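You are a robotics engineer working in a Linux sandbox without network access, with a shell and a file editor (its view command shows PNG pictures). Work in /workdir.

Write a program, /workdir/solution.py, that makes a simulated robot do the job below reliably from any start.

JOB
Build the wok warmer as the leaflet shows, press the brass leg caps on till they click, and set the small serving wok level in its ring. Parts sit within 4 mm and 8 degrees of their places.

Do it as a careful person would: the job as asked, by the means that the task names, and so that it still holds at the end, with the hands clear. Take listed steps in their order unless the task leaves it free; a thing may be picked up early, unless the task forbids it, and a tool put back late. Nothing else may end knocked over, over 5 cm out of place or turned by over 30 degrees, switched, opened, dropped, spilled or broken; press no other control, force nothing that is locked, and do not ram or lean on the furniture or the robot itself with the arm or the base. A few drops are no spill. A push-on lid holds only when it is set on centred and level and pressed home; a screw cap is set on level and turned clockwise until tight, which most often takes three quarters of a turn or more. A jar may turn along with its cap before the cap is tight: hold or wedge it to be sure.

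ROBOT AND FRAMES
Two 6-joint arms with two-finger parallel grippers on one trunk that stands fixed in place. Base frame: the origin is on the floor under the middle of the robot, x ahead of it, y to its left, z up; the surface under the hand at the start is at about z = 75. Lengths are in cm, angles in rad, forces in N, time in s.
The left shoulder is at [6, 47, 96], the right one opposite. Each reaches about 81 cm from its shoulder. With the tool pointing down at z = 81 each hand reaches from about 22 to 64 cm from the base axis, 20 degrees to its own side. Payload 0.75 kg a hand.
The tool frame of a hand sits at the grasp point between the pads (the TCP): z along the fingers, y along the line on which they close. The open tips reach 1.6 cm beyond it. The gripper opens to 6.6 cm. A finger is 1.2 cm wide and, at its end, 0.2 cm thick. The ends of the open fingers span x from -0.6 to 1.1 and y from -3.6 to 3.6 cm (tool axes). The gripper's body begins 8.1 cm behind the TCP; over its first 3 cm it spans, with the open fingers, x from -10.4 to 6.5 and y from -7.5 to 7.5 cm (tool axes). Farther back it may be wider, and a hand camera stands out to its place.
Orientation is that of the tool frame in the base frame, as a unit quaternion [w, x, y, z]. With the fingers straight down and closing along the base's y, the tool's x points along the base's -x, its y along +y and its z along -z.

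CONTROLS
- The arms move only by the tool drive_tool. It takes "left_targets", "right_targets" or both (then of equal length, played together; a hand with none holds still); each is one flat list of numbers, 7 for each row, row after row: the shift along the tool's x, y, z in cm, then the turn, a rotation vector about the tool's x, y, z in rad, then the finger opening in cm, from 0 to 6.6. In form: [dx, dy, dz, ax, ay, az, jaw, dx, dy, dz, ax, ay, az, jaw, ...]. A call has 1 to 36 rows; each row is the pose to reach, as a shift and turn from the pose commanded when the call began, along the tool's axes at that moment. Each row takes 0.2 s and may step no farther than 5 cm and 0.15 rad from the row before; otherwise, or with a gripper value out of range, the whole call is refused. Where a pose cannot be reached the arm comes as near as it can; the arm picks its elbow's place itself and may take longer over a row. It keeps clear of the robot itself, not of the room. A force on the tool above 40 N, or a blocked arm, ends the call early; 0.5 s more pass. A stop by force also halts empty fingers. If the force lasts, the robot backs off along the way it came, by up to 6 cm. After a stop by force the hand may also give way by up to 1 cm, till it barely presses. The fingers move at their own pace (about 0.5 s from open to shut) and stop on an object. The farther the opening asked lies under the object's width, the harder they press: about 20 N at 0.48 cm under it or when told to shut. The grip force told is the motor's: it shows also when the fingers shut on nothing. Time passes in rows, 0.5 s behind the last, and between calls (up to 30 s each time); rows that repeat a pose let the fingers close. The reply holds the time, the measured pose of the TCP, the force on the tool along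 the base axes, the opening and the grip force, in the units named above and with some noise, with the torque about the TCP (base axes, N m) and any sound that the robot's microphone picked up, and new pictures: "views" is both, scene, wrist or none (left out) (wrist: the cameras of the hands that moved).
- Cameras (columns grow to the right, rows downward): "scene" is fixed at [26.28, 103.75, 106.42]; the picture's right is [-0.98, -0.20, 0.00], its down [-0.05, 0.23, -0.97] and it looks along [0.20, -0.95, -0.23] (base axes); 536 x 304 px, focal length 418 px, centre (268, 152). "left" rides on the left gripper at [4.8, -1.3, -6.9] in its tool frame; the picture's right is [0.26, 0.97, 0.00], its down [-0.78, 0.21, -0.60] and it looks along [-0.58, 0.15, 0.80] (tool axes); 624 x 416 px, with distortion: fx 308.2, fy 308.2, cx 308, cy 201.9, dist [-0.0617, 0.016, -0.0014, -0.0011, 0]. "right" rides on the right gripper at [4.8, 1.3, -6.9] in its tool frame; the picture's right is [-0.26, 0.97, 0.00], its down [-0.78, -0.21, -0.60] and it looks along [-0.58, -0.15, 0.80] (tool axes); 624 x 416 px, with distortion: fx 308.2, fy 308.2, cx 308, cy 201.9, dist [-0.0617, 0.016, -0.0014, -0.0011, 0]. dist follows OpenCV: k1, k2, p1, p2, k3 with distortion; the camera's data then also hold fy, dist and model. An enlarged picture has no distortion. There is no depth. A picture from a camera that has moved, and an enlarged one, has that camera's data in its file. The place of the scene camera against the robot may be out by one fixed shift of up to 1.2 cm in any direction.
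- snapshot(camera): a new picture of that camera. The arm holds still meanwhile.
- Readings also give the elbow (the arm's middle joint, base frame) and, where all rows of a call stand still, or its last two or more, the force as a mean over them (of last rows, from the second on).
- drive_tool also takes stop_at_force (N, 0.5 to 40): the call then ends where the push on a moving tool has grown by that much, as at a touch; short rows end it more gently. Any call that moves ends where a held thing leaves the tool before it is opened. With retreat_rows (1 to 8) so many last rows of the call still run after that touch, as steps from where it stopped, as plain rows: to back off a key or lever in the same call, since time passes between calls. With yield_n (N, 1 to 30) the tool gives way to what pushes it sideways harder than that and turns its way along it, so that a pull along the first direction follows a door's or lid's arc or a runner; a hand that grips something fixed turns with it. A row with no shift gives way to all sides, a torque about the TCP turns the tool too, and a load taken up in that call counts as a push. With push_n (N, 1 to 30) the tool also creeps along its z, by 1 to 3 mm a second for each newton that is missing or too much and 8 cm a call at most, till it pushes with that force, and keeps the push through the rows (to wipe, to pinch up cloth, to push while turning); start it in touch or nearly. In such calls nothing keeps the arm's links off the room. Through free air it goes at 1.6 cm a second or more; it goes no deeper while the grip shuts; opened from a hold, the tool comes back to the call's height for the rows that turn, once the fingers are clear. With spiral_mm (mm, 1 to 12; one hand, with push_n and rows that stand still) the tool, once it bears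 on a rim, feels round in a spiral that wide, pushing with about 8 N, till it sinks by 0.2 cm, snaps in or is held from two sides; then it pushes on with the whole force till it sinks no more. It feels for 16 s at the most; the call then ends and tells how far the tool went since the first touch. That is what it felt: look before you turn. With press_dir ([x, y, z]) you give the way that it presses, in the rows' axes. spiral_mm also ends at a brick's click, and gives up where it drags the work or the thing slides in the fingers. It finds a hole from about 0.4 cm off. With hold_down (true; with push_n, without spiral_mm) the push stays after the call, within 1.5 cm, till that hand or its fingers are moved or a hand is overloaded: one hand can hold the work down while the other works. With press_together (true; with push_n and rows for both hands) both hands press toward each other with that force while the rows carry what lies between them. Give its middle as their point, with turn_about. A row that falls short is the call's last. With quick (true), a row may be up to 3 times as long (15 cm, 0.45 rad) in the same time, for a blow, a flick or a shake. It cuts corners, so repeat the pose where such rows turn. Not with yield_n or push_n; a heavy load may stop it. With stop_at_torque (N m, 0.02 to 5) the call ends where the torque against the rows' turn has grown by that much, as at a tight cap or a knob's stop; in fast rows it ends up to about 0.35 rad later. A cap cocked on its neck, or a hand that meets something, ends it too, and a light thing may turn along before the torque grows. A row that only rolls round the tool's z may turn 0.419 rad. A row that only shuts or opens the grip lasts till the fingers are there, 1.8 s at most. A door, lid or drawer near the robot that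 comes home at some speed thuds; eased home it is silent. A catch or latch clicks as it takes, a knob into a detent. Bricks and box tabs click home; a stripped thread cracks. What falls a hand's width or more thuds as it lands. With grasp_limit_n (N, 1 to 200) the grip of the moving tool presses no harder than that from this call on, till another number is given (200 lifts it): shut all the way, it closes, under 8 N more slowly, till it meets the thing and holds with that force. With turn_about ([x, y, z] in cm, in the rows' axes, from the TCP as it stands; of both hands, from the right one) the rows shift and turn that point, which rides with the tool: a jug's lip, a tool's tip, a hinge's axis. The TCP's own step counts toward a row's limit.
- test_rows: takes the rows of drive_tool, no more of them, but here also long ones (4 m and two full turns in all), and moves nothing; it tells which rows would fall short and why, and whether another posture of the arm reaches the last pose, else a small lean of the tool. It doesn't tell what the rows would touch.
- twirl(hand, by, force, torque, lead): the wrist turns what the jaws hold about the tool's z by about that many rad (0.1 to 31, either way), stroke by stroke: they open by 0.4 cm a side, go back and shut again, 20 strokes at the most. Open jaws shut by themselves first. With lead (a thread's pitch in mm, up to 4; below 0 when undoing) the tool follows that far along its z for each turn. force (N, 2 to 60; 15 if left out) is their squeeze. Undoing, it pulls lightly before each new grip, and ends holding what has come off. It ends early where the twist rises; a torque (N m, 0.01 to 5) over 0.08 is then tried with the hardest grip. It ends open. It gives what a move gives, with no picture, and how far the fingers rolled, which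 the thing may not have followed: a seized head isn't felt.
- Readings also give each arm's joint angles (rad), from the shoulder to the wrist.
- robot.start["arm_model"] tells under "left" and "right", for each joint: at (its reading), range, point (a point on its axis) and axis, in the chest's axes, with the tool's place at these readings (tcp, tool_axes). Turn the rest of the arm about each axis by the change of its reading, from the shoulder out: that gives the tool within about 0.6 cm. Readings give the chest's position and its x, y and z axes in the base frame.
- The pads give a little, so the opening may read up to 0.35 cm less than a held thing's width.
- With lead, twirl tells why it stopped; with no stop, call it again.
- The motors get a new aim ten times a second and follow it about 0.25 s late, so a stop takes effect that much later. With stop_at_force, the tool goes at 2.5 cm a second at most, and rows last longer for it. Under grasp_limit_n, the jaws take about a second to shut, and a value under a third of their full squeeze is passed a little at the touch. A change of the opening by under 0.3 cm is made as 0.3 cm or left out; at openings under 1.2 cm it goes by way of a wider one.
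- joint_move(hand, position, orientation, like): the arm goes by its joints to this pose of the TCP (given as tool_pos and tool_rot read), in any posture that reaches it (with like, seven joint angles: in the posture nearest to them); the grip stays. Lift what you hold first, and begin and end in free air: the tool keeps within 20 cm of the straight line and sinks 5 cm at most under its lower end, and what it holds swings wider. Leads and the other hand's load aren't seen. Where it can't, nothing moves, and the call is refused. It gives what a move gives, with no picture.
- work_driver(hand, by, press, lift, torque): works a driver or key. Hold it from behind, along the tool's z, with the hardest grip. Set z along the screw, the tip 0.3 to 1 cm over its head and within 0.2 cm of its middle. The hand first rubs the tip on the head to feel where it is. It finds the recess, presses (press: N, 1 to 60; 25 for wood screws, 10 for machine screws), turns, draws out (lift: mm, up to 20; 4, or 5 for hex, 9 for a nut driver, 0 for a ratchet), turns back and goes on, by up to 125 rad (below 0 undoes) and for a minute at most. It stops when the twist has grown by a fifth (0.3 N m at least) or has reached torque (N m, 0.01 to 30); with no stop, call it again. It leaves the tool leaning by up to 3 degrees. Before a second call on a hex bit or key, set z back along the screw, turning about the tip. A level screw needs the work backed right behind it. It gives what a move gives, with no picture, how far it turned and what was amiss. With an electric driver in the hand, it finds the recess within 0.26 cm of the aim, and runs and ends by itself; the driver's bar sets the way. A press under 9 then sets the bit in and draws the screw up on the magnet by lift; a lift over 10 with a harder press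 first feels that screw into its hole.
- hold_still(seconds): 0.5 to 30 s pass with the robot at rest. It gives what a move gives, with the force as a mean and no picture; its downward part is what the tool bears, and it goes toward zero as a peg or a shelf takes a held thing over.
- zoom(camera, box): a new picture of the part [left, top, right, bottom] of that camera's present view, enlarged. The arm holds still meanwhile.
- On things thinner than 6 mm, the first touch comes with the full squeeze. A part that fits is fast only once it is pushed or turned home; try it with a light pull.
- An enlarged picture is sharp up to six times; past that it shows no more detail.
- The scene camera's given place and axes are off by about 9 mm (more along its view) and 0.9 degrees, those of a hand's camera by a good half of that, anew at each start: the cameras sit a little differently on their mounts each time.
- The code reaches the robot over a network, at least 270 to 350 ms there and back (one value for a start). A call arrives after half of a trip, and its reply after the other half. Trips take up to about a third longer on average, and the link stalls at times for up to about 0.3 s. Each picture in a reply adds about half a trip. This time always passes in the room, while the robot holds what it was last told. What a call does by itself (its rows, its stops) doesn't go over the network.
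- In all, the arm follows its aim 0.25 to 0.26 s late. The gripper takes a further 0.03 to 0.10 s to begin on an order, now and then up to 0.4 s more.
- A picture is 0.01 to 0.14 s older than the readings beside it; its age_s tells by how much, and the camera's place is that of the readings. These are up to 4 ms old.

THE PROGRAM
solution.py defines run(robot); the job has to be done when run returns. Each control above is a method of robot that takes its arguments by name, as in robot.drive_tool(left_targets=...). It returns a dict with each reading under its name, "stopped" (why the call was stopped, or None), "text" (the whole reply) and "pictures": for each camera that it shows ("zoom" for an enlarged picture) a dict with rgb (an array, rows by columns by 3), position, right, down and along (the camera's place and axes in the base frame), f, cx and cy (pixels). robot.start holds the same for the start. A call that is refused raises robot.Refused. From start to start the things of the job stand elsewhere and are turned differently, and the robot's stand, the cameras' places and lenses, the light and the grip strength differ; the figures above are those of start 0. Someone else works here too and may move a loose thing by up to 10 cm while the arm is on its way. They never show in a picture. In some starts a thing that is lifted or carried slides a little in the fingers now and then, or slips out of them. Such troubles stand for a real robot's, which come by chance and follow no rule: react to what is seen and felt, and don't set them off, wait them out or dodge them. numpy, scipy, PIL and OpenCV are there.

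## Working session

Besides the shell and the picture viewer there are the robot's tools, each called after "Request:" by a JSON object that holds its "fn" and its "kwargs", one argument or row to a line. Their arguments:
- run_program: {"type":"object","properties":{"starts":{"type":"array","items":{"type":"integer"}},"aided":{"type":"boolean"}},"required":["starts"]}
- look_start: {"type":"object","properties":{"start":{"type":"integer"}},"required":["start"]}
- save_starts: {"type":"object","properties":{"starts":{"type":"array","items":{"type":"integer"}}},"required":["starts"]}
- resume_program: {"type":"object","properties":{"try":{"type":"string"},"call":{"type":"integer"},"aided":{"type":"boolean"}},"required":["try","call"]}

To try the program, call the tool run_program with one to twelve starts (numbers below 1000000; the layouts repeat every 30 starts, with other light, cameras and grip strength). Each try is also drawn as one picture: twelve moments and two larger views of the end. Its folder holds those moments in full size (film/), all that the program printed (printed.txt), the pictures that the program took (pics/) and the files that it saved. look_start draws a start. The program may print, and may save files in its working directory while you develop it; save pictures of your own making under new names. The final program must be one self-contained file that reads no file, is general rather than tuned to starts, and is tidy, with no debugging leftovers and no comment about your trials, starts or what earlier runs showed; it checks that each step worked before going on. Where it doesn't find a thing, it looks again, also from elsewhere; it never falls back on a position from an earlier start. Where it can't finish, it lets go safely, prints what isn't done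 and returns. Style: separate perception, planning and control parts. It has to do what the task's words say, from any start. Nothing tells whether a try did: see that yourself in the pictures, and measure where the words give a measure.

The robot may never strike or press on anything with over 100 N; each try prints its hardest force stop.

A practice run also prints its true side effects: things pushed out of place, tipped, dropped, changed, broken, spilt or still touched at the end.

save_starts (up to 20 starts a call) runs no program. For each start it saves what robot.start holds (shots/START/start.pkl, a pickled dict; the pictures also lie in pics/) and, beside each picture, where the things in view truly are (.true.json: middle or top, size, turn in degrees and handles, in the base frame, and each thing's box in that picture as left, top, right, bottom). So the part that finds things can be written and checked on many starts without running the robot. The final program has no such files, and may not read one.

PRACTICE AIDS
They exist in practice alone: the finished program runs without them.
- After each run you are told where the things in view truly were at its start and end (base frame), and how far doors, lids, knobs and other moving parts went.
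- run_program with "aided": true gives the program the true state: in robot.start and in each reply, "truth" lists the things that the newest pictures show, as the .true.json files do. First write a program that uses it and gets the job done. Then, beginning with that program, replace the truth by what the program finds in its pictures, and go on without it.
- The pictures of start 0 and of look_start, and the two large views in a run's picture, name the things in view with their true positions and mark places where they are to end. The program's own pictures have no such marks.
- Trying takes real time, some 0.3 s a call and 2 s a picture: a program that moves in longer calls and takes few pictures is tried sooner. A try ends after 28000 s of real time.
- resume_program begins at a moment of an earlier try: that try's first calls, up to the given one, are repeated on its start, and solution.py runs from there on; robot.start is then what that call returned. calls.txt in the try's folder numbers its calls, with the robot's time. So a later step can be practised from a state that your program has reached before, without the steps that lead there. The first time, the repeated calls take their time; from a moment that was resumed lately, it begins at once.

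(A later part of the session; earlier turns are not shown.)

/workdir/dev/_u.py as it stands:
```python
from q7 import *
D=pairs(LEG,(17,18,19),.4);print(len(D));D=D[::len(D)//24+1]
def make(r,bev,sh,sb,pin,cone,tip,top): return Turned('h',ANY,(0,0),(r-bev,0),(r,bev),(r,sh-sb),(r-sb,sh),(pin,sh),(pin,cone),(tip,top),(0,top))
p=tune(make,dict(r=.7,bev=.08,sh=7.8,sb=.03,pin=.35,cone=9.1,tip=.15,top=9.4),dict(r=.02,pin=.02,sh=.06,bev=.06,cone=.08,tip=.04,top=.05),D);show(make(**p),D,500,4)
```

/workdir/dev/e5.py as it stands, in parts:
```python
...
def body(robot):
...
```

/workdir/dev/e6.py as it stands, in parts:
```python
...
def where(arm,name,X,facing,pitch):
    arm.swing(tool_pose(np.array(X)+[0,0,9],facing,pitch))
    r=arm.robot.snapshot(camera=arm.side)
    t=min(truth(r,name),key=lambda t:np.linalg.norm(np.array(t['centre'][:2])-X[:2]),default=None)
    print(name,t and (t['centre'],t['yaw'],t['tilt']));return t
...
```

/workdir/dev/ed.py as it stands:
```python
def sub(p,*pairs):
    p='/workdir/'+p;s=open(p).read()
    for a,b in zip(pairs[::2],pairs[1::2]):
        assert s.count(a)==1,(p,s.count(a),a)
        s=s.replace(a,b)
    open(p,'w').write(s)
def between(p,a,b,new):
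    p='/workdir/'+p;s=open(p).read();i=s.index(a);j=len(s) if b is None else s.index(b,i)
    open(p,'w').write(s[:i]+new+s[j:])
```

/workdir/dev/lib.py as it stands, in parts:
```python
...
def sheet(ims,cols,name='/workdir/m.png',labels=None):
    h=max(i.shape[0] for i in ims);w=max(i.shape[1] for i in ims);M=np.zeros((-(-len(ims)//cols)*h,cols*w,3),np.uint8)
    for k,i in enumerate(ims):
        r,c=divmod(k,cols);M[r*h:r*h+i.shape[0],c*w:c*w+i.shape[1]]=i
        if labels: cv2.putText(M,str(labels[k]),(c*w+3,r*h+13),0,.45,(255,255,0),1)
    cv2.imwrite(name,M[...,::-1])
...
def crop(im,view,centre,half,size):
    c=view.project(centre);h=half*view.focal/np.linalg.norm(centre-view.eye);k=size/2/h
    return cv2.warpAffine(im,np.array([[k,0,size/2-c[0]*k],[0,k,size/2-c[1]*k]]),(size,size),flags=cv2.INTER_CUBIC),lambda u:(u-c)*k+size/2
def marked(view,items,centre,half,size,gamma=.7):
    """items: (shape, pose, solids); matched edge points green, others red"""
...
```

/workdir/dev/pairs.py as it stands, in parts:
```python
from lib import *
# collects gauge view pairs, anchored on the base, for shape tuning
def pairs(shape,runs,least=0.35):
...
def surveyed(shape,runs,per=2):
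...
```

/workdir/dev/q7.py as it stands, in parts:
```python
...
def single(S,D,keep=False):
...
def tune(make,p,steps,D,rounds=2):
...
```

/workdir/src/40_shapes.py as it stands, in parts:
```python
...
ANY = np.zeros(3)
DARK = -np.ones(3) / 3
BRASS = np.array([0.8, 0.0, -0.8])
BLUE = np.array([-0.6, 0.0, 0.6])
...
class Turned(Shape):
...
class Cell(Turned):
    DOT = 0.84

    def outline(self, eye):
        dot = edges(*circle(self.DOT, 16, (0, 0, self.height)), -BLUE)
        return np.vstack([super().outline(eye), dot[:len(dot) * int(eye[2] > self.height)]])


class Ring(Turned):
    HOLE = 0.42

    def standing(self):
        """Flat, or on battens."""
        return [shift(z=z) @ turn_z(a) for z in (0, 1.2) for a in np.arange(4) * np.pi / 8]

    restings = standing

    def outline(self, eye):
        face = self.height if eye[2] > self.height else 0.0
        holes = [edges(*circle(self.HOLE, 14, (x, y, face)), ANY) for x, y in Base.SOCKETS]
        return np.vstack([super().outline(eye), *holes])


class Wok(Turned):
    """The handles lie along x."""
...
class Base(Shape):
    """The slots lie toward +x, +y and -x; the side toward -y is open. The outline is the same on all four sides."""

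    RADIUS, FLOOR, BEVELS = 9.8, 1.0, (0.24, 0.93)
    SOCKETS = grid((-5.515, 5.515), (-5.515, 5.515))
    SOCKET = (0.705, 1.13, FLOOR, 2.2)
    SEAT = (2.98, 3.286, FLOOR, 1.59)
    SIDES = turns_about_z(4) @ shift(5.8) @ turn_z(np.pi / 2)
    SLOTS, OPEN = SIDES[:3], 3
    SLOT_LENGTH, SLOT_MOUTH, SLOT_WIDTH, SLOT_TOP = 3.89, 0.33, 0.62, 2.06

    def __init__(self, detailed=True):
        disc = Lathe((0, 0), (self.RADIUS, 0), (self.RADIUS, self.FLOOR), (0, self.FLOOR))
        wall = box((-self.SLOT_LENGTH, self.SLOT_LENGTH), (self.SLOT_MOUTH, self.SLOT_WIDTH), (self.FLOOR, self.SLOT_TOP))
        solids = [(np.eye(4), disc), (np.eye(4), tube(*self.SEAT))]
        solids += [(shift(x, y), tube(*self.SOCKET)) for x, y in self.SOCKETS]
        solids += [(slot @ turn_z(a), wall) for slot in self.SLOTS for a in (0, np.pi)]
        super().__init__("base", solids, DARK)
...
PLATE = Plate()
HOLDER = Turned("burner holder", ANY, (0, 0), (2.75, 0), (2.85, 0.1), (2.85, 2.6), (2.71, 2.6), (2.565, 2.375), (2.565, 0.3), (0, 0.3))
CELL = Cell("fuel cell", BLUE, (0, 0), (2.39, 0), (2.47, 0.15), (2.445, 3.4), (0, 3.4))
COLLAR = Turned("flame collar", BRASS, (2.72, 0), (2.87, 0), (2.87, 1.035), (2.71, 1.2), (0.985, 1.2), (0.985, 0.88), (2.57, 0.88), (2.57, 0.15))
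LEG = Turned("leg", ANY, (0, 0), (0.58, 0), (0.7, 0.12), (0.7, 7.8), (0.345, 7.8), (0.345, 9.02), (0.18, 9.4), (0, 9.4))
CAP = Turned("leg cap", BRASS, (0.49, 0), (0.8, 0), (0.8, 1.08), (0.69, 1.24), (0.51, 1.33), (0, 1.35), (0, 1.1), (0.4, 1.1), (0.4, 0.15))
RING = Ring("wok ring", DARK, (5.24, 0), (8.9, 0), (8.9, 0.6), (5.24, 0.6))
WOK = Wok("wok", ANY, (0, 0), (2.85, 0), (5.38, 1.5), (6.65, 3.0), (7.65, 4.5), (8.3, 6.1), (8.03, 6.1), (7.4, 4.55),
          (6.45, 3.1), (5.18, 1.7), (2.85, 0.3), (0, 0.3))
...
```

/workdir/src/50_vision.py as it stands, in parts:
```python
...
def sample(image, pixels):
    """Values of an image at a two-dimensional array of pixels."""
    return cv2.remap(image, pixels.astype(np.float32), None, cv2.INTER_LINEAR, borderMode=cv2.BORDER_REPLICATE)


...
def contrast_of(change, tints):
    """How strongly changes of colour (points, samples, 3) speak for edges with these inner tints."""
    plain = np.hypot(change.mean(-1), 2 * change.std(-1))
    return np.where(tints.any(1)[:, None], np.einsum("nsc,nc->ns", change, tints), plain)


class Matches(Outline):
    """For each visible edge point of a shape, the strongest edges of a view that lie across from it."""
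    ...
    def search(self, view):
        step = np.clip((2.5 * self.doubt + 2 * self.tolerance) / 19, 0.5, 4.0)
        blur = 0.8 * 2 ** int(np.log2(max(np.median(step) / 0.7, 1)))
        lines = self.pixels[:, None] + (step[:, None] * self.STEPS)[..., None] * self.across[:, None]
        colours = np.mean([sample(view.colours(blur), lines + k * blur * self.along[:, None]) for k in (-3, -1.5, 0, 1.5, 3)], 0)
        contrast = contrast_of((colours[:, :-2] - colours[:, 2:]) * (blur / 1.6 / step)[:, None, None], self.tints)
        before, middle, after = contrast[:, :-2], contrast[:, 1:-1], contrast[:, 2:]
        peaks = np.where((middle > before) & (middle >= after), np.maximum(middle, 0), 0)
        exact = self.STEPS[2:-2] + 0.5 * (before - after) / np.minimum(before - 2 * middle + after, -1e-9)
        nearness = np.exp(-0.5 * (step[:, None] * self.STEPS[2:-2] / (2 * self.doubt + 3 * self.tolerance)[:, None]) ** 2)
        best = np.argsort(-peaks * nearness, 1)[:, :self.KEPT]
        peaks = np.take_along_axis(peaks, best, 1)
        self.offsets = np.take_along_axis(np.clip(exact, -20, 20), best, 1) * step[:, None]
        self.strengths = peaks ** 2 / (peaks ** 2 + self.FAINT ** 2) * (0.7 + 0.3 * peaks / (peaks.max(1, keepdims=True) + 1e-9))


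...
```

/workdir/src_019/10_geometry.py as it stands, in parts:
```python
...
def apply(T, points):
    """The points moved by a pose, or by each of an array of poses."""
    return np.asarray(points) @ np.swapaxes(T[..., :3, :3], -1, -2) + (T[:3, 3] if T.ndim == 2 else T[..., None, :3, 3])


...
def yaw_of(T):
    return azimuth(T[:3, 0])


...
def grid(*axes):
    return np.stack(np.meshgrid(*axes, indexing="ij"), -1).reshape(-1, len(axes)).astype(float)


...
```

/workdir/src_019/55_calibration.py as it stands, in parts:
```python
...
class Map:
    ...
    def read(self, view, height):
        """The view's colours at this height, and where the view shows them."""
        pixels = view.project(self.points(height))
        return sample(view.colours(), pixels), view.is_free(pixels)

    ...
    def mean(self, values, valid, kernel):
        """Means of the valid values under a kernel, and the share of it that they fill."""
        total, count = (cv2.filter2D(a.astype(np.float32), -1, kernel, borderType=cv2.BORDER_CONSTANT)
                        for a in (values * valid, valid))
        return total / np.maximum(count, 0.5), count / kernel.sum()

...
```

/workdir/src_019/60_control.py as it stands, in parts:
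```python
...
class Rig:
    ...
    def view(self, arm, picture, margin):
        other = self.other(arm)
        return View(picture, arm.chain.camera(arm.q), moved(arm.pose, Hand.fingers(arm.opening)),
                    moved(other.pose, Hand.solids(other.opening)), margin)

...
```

View /workdir/m.png

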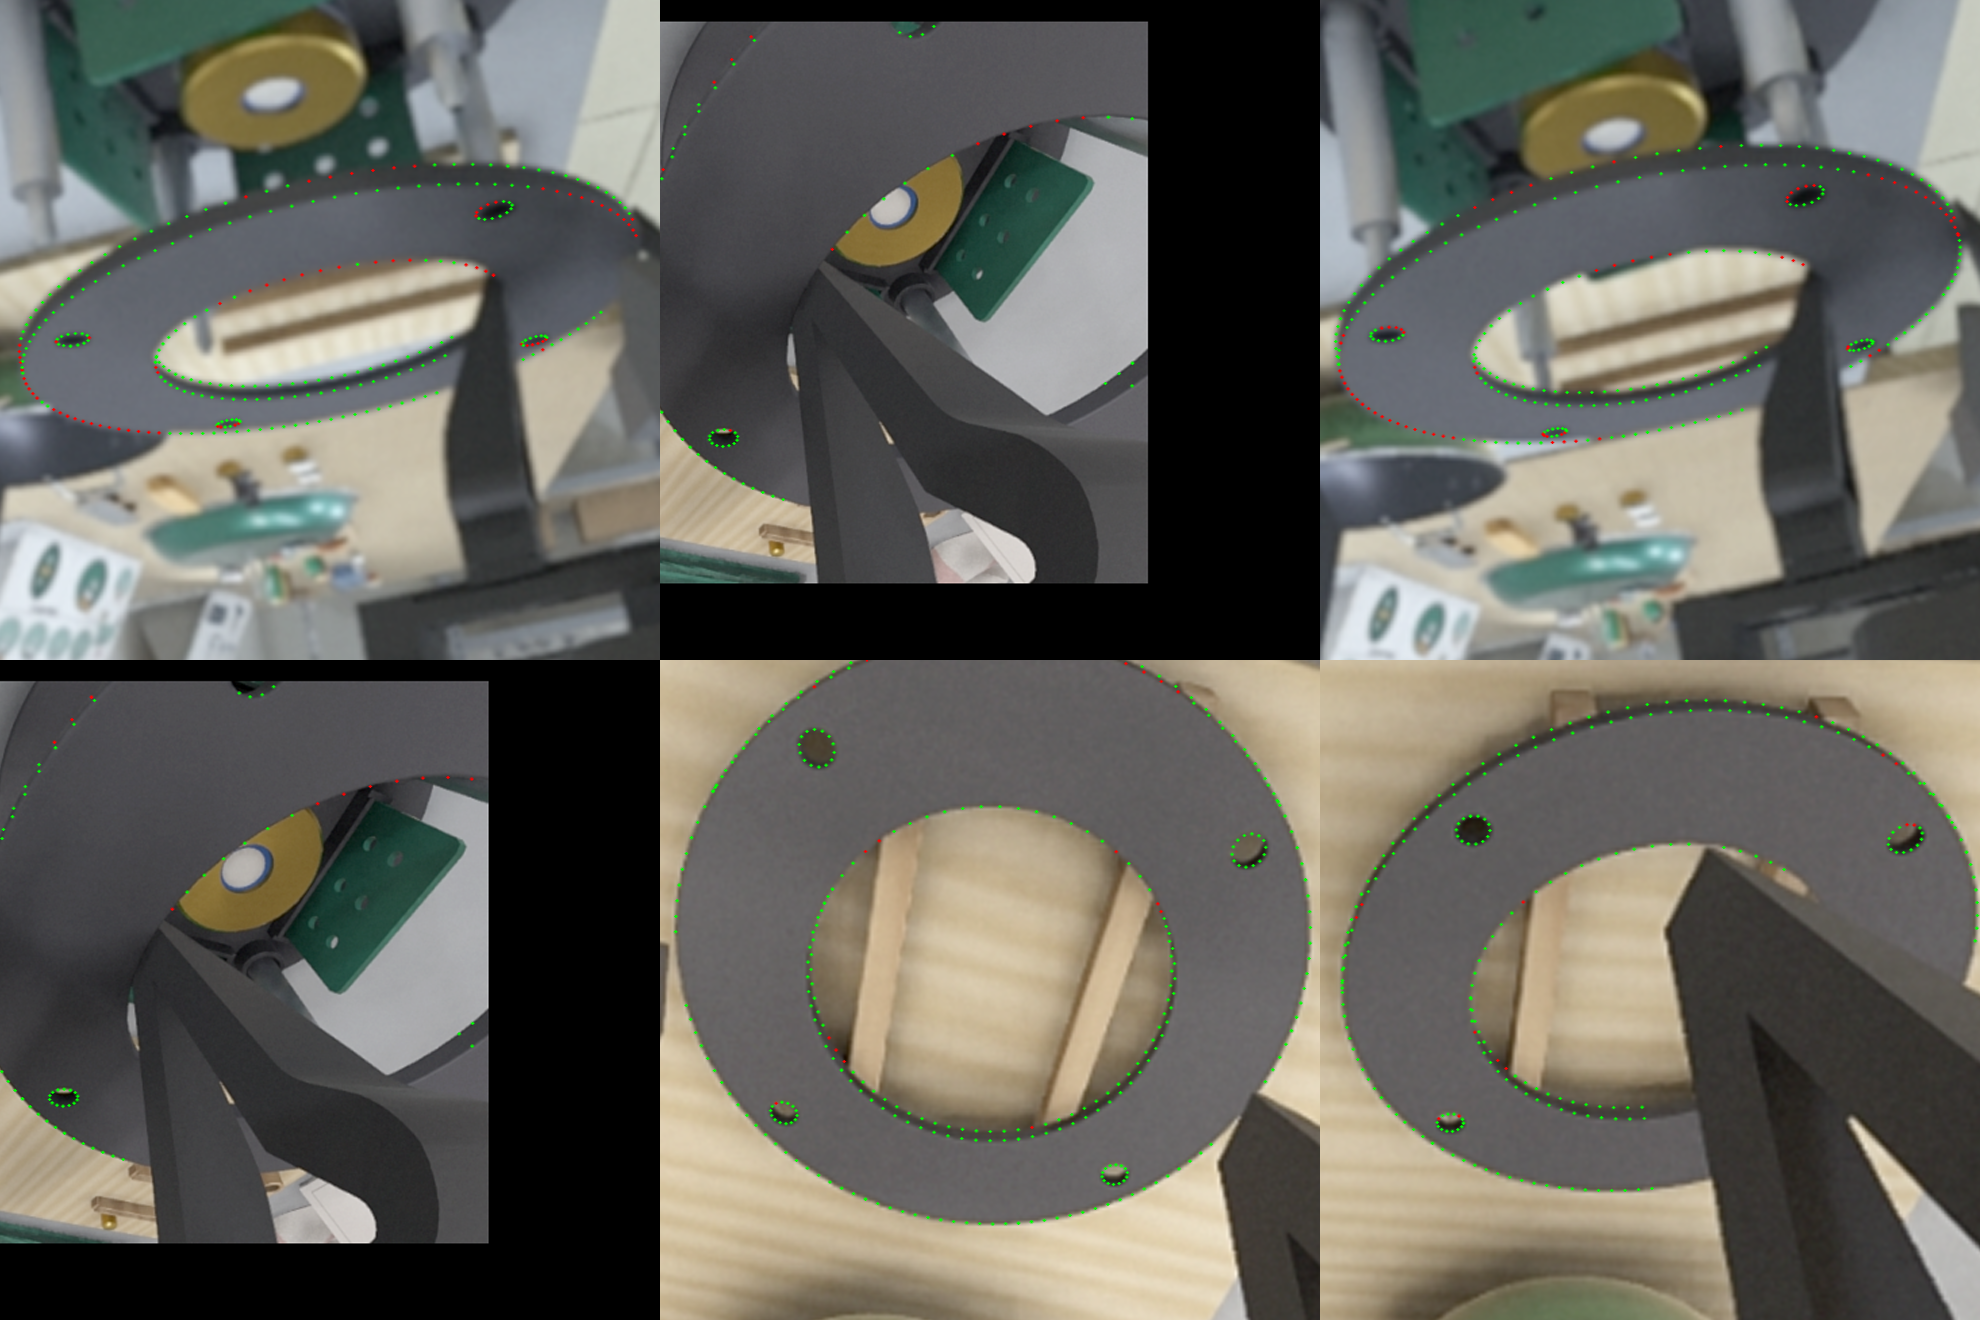

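```bash
cd /workdir/dev; cat > _e.py <<'EOF'
from ed import *
sub('src/40_shapes.py','(5.24, 0), (8.9, 0), (8.9, 0.6), (5.24, 0.6))','(5.2, 0), (8.9, 0), (8.9, 0.5), (5.2, 0.5))')
EOF
python _e.py; cat > gam.py <<'EOF'
GAMMA=float(os.environ.get('G',1))
def _search(self, view):
        step = np.clip((2.5 * self.doubt + 2 * self.tolerance) / 19, 0.5, 4.0)
        blur = 0.8 * 2 ** int(np.log2(max(np.median(step) / 0.7, 1)))
        lines = self.pixels[:, None] + (step[:, None] * self.STEPS)[..., None] * self.across[:, None]
        colours = np.mean([sample(view.colours(blur), lines + k * blur * self.along[:, None]) for k in (-3, -1.5, 0, 1.5, 3)], 0)
        contrast = contrast_of((colours[:, :-2] - colours[:, 2:]) * (blur / 1.6 / step)[:, None, None], self.tints)
        lin=contrast*np.exp(GAMMA*colours[:,1:-1].mean(-1))
        before, middle, after = lin[:, :-2], lin[:, 1:-1], lin[:, 2:]
        peaks = np.where((middle > before) & (middle >= after), np.maximum(contrast[:,1:-1], 0), 0)
        exact = self.STEPS[2:-2] + 0.5 * (before - after) / np.minimum(before - 2 * middle + after, -1e-9)
        nearness = np.exp(-0.5 * (step[:, None] * self.STEPS[2:-2] / (2 * self.doubt + 3 * self.tolerance)[:, None]) ** 2)
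        best = np.argsort(-peaks * nearness, 1)[:, :self.KEPT]
        peaks = np.take_along_axis(peaks, best, 1)
        self.offsets = np.take_along_axis(np.clip(exact, -20, 20), best, 1) * step[:, None]
        self.strengths = peaks ** 2 / (peaks ** 2 + self.FAINT ** 2) * (0.7 + 0.3 * peaks / (peaks.max(1, keepdims=True) + 1e-9))
Matches.search=_search
EOF
cat > _t.py <<'EOF'
import pairs as pp
from q7 import *
exec(open('gam.py').read())
DR=pairs(RING,(19,),.4)*2+surveyed(RING,(17,18,19));DH=pairs(HOLDER,(17,18,19),.45)[::3];DP=pairs(PLATE,(17,19),.45)[::4];DC=pairs(CELL,(17,19),.45)[::3];DL=pairs(LEG,(17,19),.45)[::2];DO=pairs(COLLAR,(17,19),.45)[::3]
for GAMMA in (0,.5,1,1.5,2.2):
    out=[]
    for S,D in [(Ring('r',DARK,(5.2,0),(8.9,0),(8.9,h),(5.2,h)),DR) for h in(.46,.5,.55,.6)]+[(HOLDER,DH),(PLATE,DP),(CELL,DC),(LEG,DL),(COLLAR,DO)]:
        single(S,D,True);out.append(single(S,D,True)[0])
    print(GAMMA,np.round(out,3),flush=True)
EOF
sed -e 's/^from lib import \*/from lib import *\nexec(open("gam.py").read())/' q4.py > _u.py
(python _t.py > /tmp/a.txt & for g in 0 1 2; do G=$g python _u.py | tail -10 | tr '\n' ' '; echo; done; wait); cat /tmp/a.txt
```

```text
4 175 [0.95 0.9  0.61 0.73 0.66 0.56 0.52 0.57] all 0.669 near rim [9.813 0.246] far rim [9.803 0.93 ] sock out [1.134 2.2  ] sock in [0.703 2.134] seat out [3.286 1.589] seat in [2.98  1.514] slot out [0.619 2.053] slot in [0.327 2.07 ] [5.819] 
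4 175 [0.93 0.89 0.62 0.76 0.67 0.55 0.53 0.6 ] all 0.679 near rim [9.824 0.221] far rim [9.813 0.936] sock out [1.123 2.2  ] sock in [0.731 2.13 ] seat out [3.279 1.589] seat in [2.991 1.52 ] slot out [0.609 2.054] slot in [0.348 2.058] [5.817] 
4 175 [0.91 0.89 0.62 0.75 0.67 0.55 0.53 0.62] all 0.680 near rim [9.834 0.196] far rim [9.821 0.944] sock out [1.113 2.2  ] sock in [0.754 2.127] seat out [3.273 1.591] seat in [3.007 1.534] slot out [0.602 2.054] slot in [0.362 2.05 ] [5.817] 
0 [0.795 0.792 0.777 0.758 0.696 0.738 0.704 0.737 0.681]
0.5 [0.8   0.804 0.794 0.775 0.71  0.768 0.736 0.756 0.712]
1 [0.792 0.803 0.802 0.791 0.716 0.784 0.752 0.767 0.725]
1.5 [0.774 0.791 0.8   0.796 0.71  0.789 0.755 0.762 0.721]
2.2 [0.74  0.762 0.783 0.788 0.695 0.78  0.733 0.746 0.695]
```

```bash
cd /workdir/dev; cat > _e.py <<'EOF'
from ed import *
sub('src/50_vision.py','''        before, middle, after = contrast[:, :-2], contrast[:, 1:-1], contrast[:, 2:]
        peaks = np.where((middle > before) & (middle >= after), np.maximum(middle, 0), 0)
''','''        steepness = contrast * np.exp(1.2 * colours[:, 1:-1].mean(-1))  # in logarithms an edge would lean to its dark side
        before, middle, after = steepness[:, :-2], steepness[:, 1:-1], steepness[:, 2:]
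        peaks = np.where((middle > before) & (middle >= after), np.maximum(contrast[:, 1:-1], 0), 0)
''')
sub('src/40_shapes.py','(0.24, 0.93)','(0.215, 0.935)','grid((-5.515, 5.515), (-5.515, 5.515))','grid((-5.5, 5.5), (-5.5, 5.5))','(0.705, 1.13, FLOOR, 2.2)','(0.735, 1.12, FLOOR, 2.2)',
'(2.98, 3.286, FLOOR, 1.59)','(2.985, 3.27, FLOOR, 1.59)','3.89, 0.33, 0.62, 2.06','3.89, 0.35, 0.605, 2.05')
EOF
python _e.py; cat > _t.py <<'EOF'
from q7 import *
D=pairs(CELL,(17,18,19),.45)[::2]
def make(r,top,bev,bz,dot):
    s=Cell('c',BLUE,(0,0),(r-bev,0),(r,bz),(top,3.4),(0,3.4));s.DOT=dot;return s
p=tune(make,dict(r=2.48,top=2.46,bev=.1,bz=.15,dot=.84),dict(r=.03,top=.03,dot=.02,bev=.05,bz=.05),D)
D=pairs(COLLAR,(17,18,19),.4);D=D[::len(D)//16+1]
def make(r,low,h,bx,bz,hole,under): return Turned('h',BRASS,(2.72,low),(r,low),(r,h-bz),(r-bx,h),(hole,h),(hole,under),(2.57,under),(2.57,.15+low))
p=tune(make,dict(r=2.87,low=0.,h=1.2,bx=.16,bz=.16,hole=.985,under=.88),dict(r=.03,hole=.02,low=.04,bx=.04,bz=.04),D)
D=pairs(RING,(19,),.4)*2+surveyed(RING,(17,18,19))
def make(ro,ri,h,hole):
    class R(Ring): HOLE=hole
    return R('r',DARK,(ri,0),(ro,0),(ro,h),(ri,h))
p=tune(make,dict(ro=8.9,ri=5.2,h=.53,hole=.42),dict(h=.05,ri=.03,ro=.03,hole=.03),D)
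EOF
cat > _u.py <<'EOF'
from q7 import *
D=pairs(HOLDER,(17,18,19),.45)[::2]
def make(r,h,bev,inner,wall,cz,floor): return Turned('h',ANY,(0,0),(r-bev,0),(r,bev),(r,h),(inner,h),(wall,h-cz),(wall,floor),(0,floor))
p=tune(make,dict(r=2.85,h=2.6,bev=.1,inner=2.71,wall=2.565,cz=.225,floor=.3),dict(r=.02,inner=.02,h=.04,wall=.02,cz=.04),D)
D=pairs(LEG,(17,18,19),.4)
def make(r,pin,cone,tip): return Turned('h',ANY,(0,0),(r-.12,0),(r,.12),(r,7.8),(pin,7.8),(pin,cone),(tip,9.4),(0,9.4))
p=tune(make,dict(r=.7,pin=.345,cone=9.02,tip=.18),dict(r=.02,pin=.02,cone=.08,tip=.04),D)
D=surveyed(WOK,(17,18,19));W=WOK.body.starts.copy()
def make(r,h,ri,hi,wire,hx,hz):
    P=W.copy();P[5]=r,h;P[6]=ri,hi
    class K(Wok):
        WIRE=wire;HANDLE=Wok.HANDLE+np.array([0,1,1,1,1,0])[:,None]*(hx,0,hz)
    return K('w',ANY,*map(tuple,P))
p=tune(make,dict(r=8.3,h=6.1,ri=8.03,hi=6.1,wire=.23,hx=0,hz=0),dict(r=.04,ri=.04,hi=.05,wire=.03,hx=.05,hz=.06),D);S=make(**p)
sheet([marked(v,[(S,e['T'][j],e['solids'])],apply(e['T'][j],S.middle),S.size*1.2,600) for e in D[::4] for j,v in enumerate(e['views'])],3)
EOF
(python _t.py > /tmp/a.txt & python _u.py > /tmp/b.txt; wait); cat /tmp/a.txt /tmp/b.txt | grep -v '^   [a-z]'
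```

```text
start 0.742 [-0.472 -1.114]
{'r': 2.524, 'top': 2.471, 'bev': 0.05, 'bz': 0.1, 'dot': 0.835} (np.float64(0.758314090445459), array([-2.197, -2.399]), array([[-2.774, -0.838],
       [-3.39 , -2.034]]))
start 0.748 [-1.129 -0.598]
{'r': 2.835, 'low': 0.002, 'h': 1.2, 'bx': 0.144, 'bz': 0.169, 'hole': 0.992, 'under': 0.88} (np.float64(0.7702501962673975), array([-1.213,  0.248]), array([[-1.563, -0.732],
       [ 0.111,  0.354]]))
start 0.806 [-0.352 -0.468]
{'ro': 8.897, 'ri': 5.199, 'h': 0.531, 'hole': 0.435} (np.float64(0.8110770901533272), array([-0.31 , -0.432]), array([[-0.5  ,  0.167],
       [-0.778,  0.223]]))
start 0.730 [-0.179 -0.206]
{'r': 2.842, 'h': 2.595, 'bev': 0.1, 'inner': 2.713, 'wall': 2.565, 'cz': 0.199, 'floor': 0.3} (np.float64(0.7494250440191672), array([-0.209, -0.109]), array([[-0.576,  0.13 ],
       [-0.306,  0.08 ]]))
start 0.751 [-0.251  0.094]
{'r': 0.7, 'pin': 0.35, 'cone': 8.988, 'tip': 0.174} (np.float64(0.7570787234660074), array([-0.469,  0.083]), array([[-1.238, -0.069],
       [-0.948,  0.707]]))
start 0.541 [ 0.449 -0.449]
{'r': 8.241, 'h': 6.1, 'ri': 8.087, 'hi': 6.195, 'wire': 0.196, 'hx': -0.06, 'hz': 0.116} (np.float64(0.6489965337668632), array([0.982, 0.381]), array([[ 0.251,  2.269],
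       [-0.182,  1.536]]))
```

View /workdir/m.png

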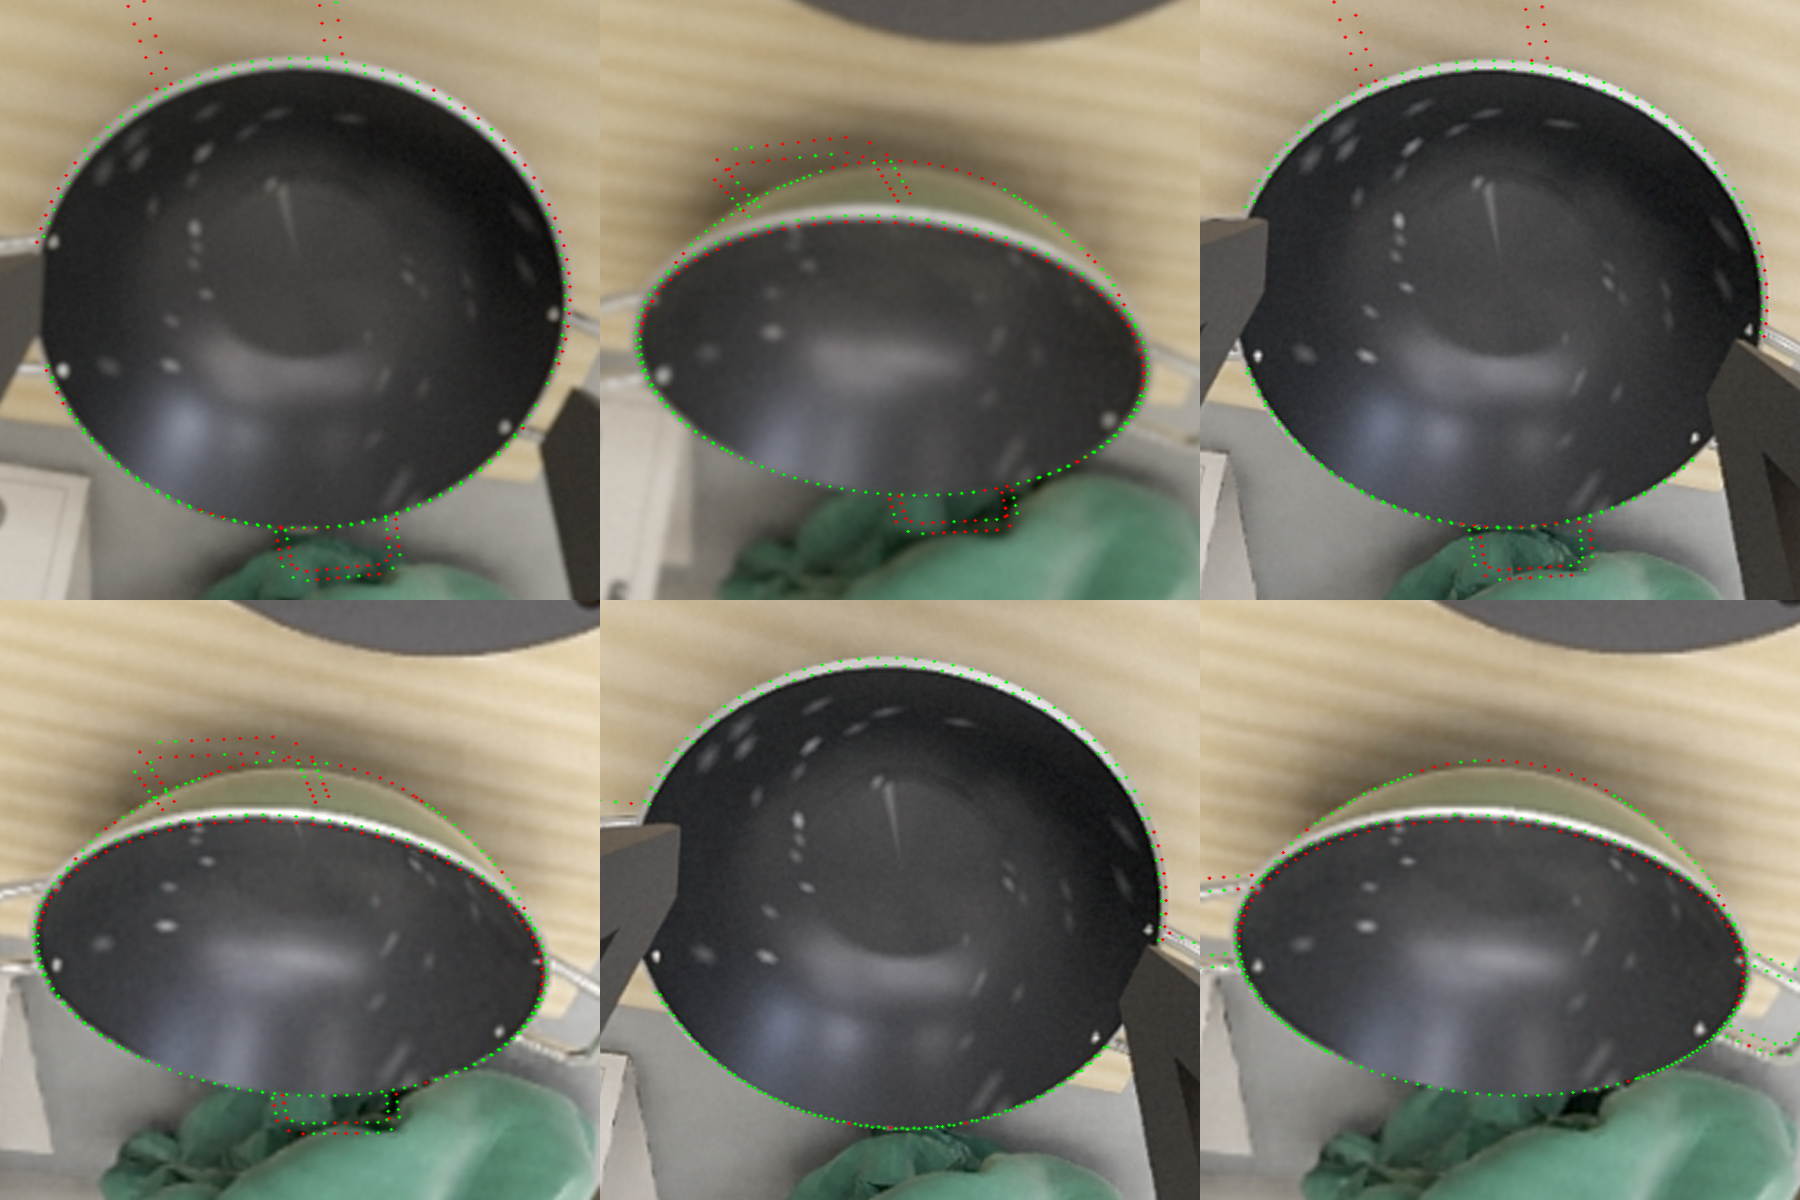

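```bash
cd /workdir/dev; cat > _e.py <<'EOF'
from ed import *
sub('src/40_shapes.py','(2.75, 0), (2.85, 0.1), (2.85, 2.6), (2.71, 2.6), (2.565, 2.375)','(2.75, 0), (2.845, 0.1), (2.845, 2.6), (2.71, 2.6), (2.565, 2.4)',
'(2.39, 0), (2.47, 0.15), (2.445, 3.4)','(2.4, 0), (2.47, 0.1), (2.44, 3.4)','DOT = 0.84','DOT = 0.825',
'(2.72, 0), (2.87, 0), (2.87, 1.035), (2.71, 1.2), (0.985, 1.2), (0.985, 0.88)','(2.72, 0), (2.84, 0), (2.84, 1.035), (2.69, 1.2), (0.99, 1.2), (0.99, 0.88)',
'(0.345, 7.8), (0.345, 9.02), (0.18, 9.4)','(0.35, 7.8), (0.35, 9.0), (0.175, 9.4)',
'(8.9, 0.5), (5.2, 0.5))','(8.9, 0.55), (5.2, 0.55))','HOLE = 0.42','HOLE = 0.435')
EOF
python _e.py; cat > _t.py <<'EOF'
from q7 import *
D=surveyed(WOK,(15,16,17,18,19),4)
print([(e['tag'][0],round(np.degrees(yaw_of(e['pose'])))) for e in D])
ims=[]
for e in [D[k] for k in (-1,-4,-7)]:
    for v in e['views'][:3]:
        ims.append(crop((255*(v.rgb/255.)**.7).astype(np.uint8),v,apply(e['pose'],(0,0,5)),13,640)[0])
sheet(ims,3)
EOF
python _t.py; ls /workdir/runs | tr '\n' ' '
```

```text
[('016_start0', 90), ('016_start11', 87), ('016_start18', 91), ('016_start2', 88), ('016_start26', 96), ('016_start27', 83), ('016_start28', 88), ('017_start1', 18), ('017_start11', 87), ('017_start21', 1), ('017_start28', 86), ('018_start21', 17), ('018_start28', 86), ('018_start3', 94), ('018_start4', 91), ('019_start21', 87), ('019_start28', 86), ('019_start3', 91)]
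002_start11 004_start2 005_start0 006_start19 007_start19 008_start19 009_start0 009_start11 009_start19 010_start11 010_start19 011_start19 012_start19 013_start19 014_start0 014_start1 015_start11 015_start18 015_start2 015_start21 015_start25 015_start26 015_start27 015_start28 015_start6 015_start9 016_start0 016_start11 016_start18 016_start2 016_start26 016_start27 016_start28 017_start1 017_start11 017_start21 017_start28 018_start21 018_start28 018_start3 018_start4 019_start21 019_start28 019_start3 
```

View /workdir/m.png

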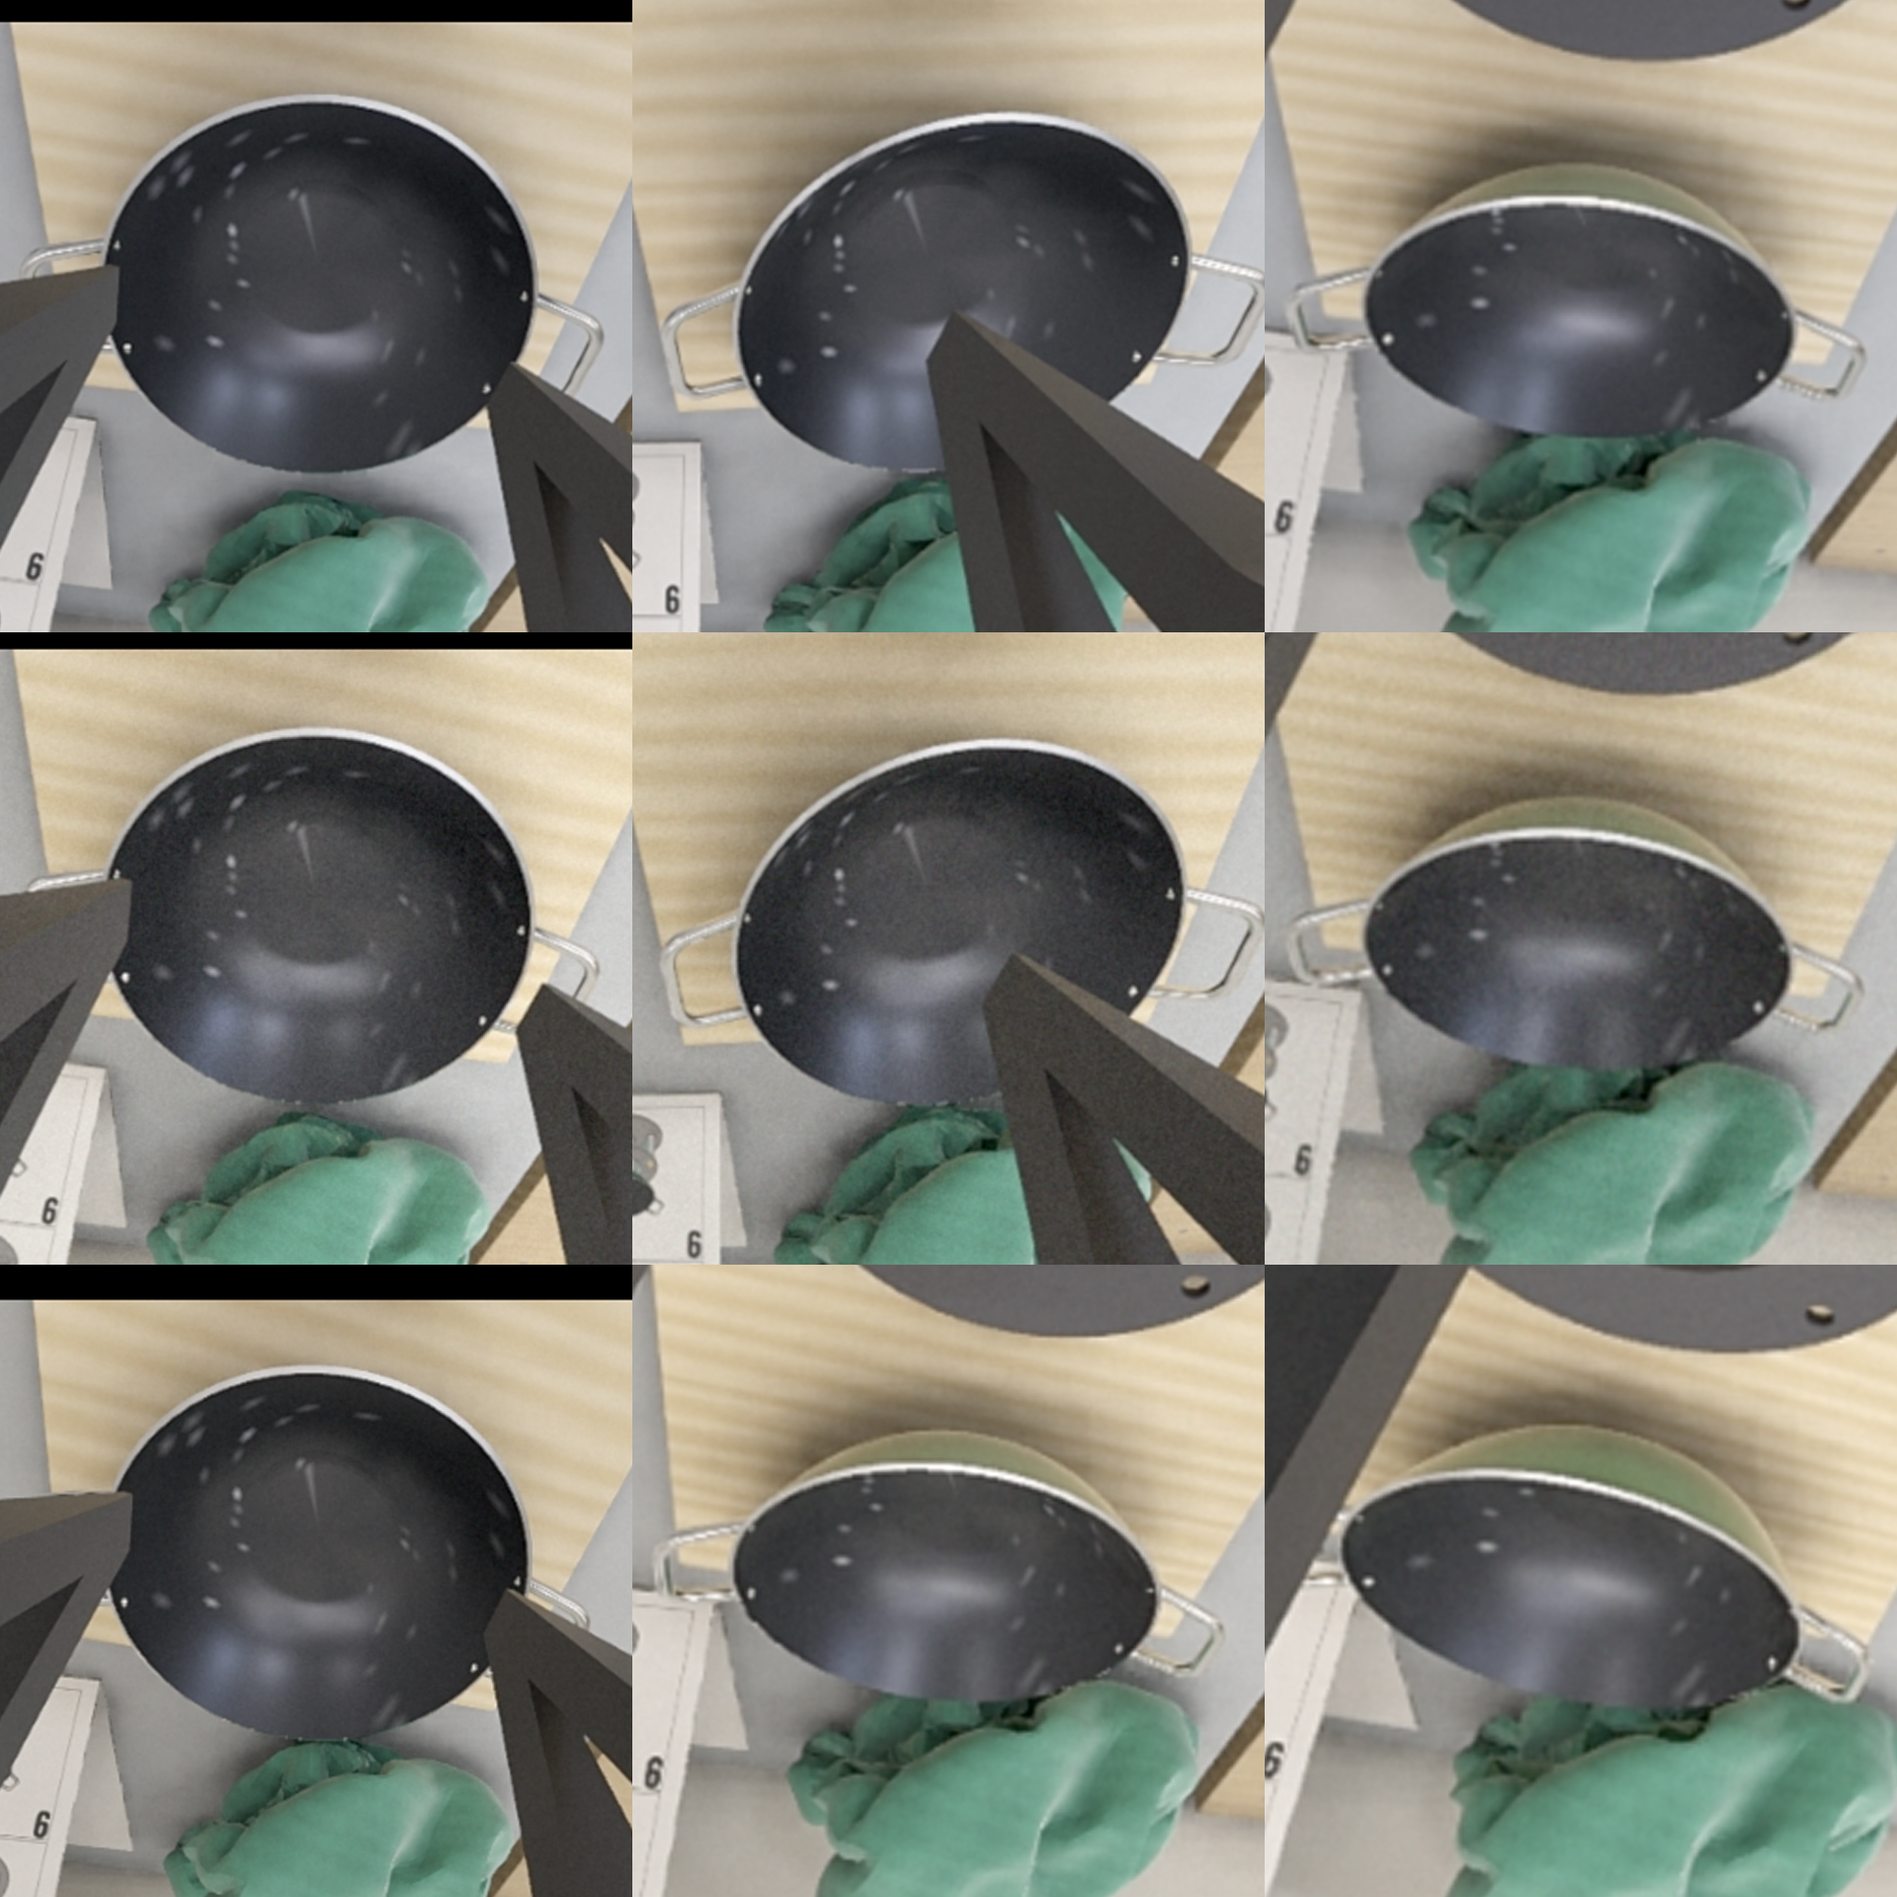

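```bash
cd /workdir/dev; cat > _t.py <<'EOF'
from q7 import *
D=[e for e in surveyed(WOK,(16,18,19),4) if abs(abs(np.degrees(yaw_of(e['pose'])))-90)<8]
for k,e in enumerate(D): e['views']=[e['views'][k%2],e['views'][2+k//2%2]]
def make(rt,bz,br,uz,ur,r45,r3,wire,hx,hz,hy,z0,cut):
    class K(Wok):
        WIRE=wire;HANDLE=np.array([[7.7,-hy,z0],[hx-cut,-hy,hz-.12],[hx,-hy+cut,hz],[hx,hy-cut,hz],[hx-cut,hy,hz-.12],[7.7,hy,z0]])
    return K('w',ANY,(0,0),(2.85,0),(5.38,1.5),(r3,3),(r45,4.5),(ur,uz),(br,bz),(rt,6.15),(7.4,4.55),(6.45,3.1),(5.18,1.7),(2.85,.3),(0,.3))
p=dict(rt=8.15,bz=5.85,br=8.35,uz=5.7,ur=8.1,r45=7.62,r3=6.6,wire=.2,hx=11.05,hz=6.05,hy=2.2,z0=5.3,cut=.45)
p=tune(make,p,dict(bz=.08,br=.05,uz=.1,hx=.08,hz=.1,hy=.08,z0=.15,wire=.04,cut=.12,r3=.08,r45=.06),D,3);S=make(**p)
sheet([marked(v,[(S,e['T'][j],e['solids'])],apply(e['T'][j],(0,0,5)),13,640) for e in D[::4] for j,v in enumerate(e['views'])][:6],3)
EOF
python _t.py | tail -12
```

```text
   br [0.725 0.727] -> 8.321 0.732
   uz [0.73  0.729] -> 5.796 0.732
   hx [0.736 0.73 ] -> 10.82 0.736
   hz [0.736 0.736] -> 6.079 0.736
   hy [0.734 0.734] -> 2.084 0.735
   z0 [0.734 0.736] -> 5.35 0.737
   wire [0.734 0.734] -> 0.121 0.736
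   cut [0.734 0.738] -> 0.721 0.737
   r3 [0.738 0.737] -> 6.477 0.738
   r45 [0.736 0.736] -> 7.57 0.738
{'rt': 8.15, 'bz': 5.952, 'br': 8.321, 'uz': 5.796, 'ur': 8.1, 'r45': 7.57, 'r3': 6.477, 'wire': 0.121, 'hx': 10.82, 'hz': 6.079, 'hy': 2.084, 'z0': 5.35, 'cut': 0.721} (np.float64(0.737803427211871), array([1.421, 1.326]), array([[1.027, 1.632],
       [1.028, 1.55 ]]))
```

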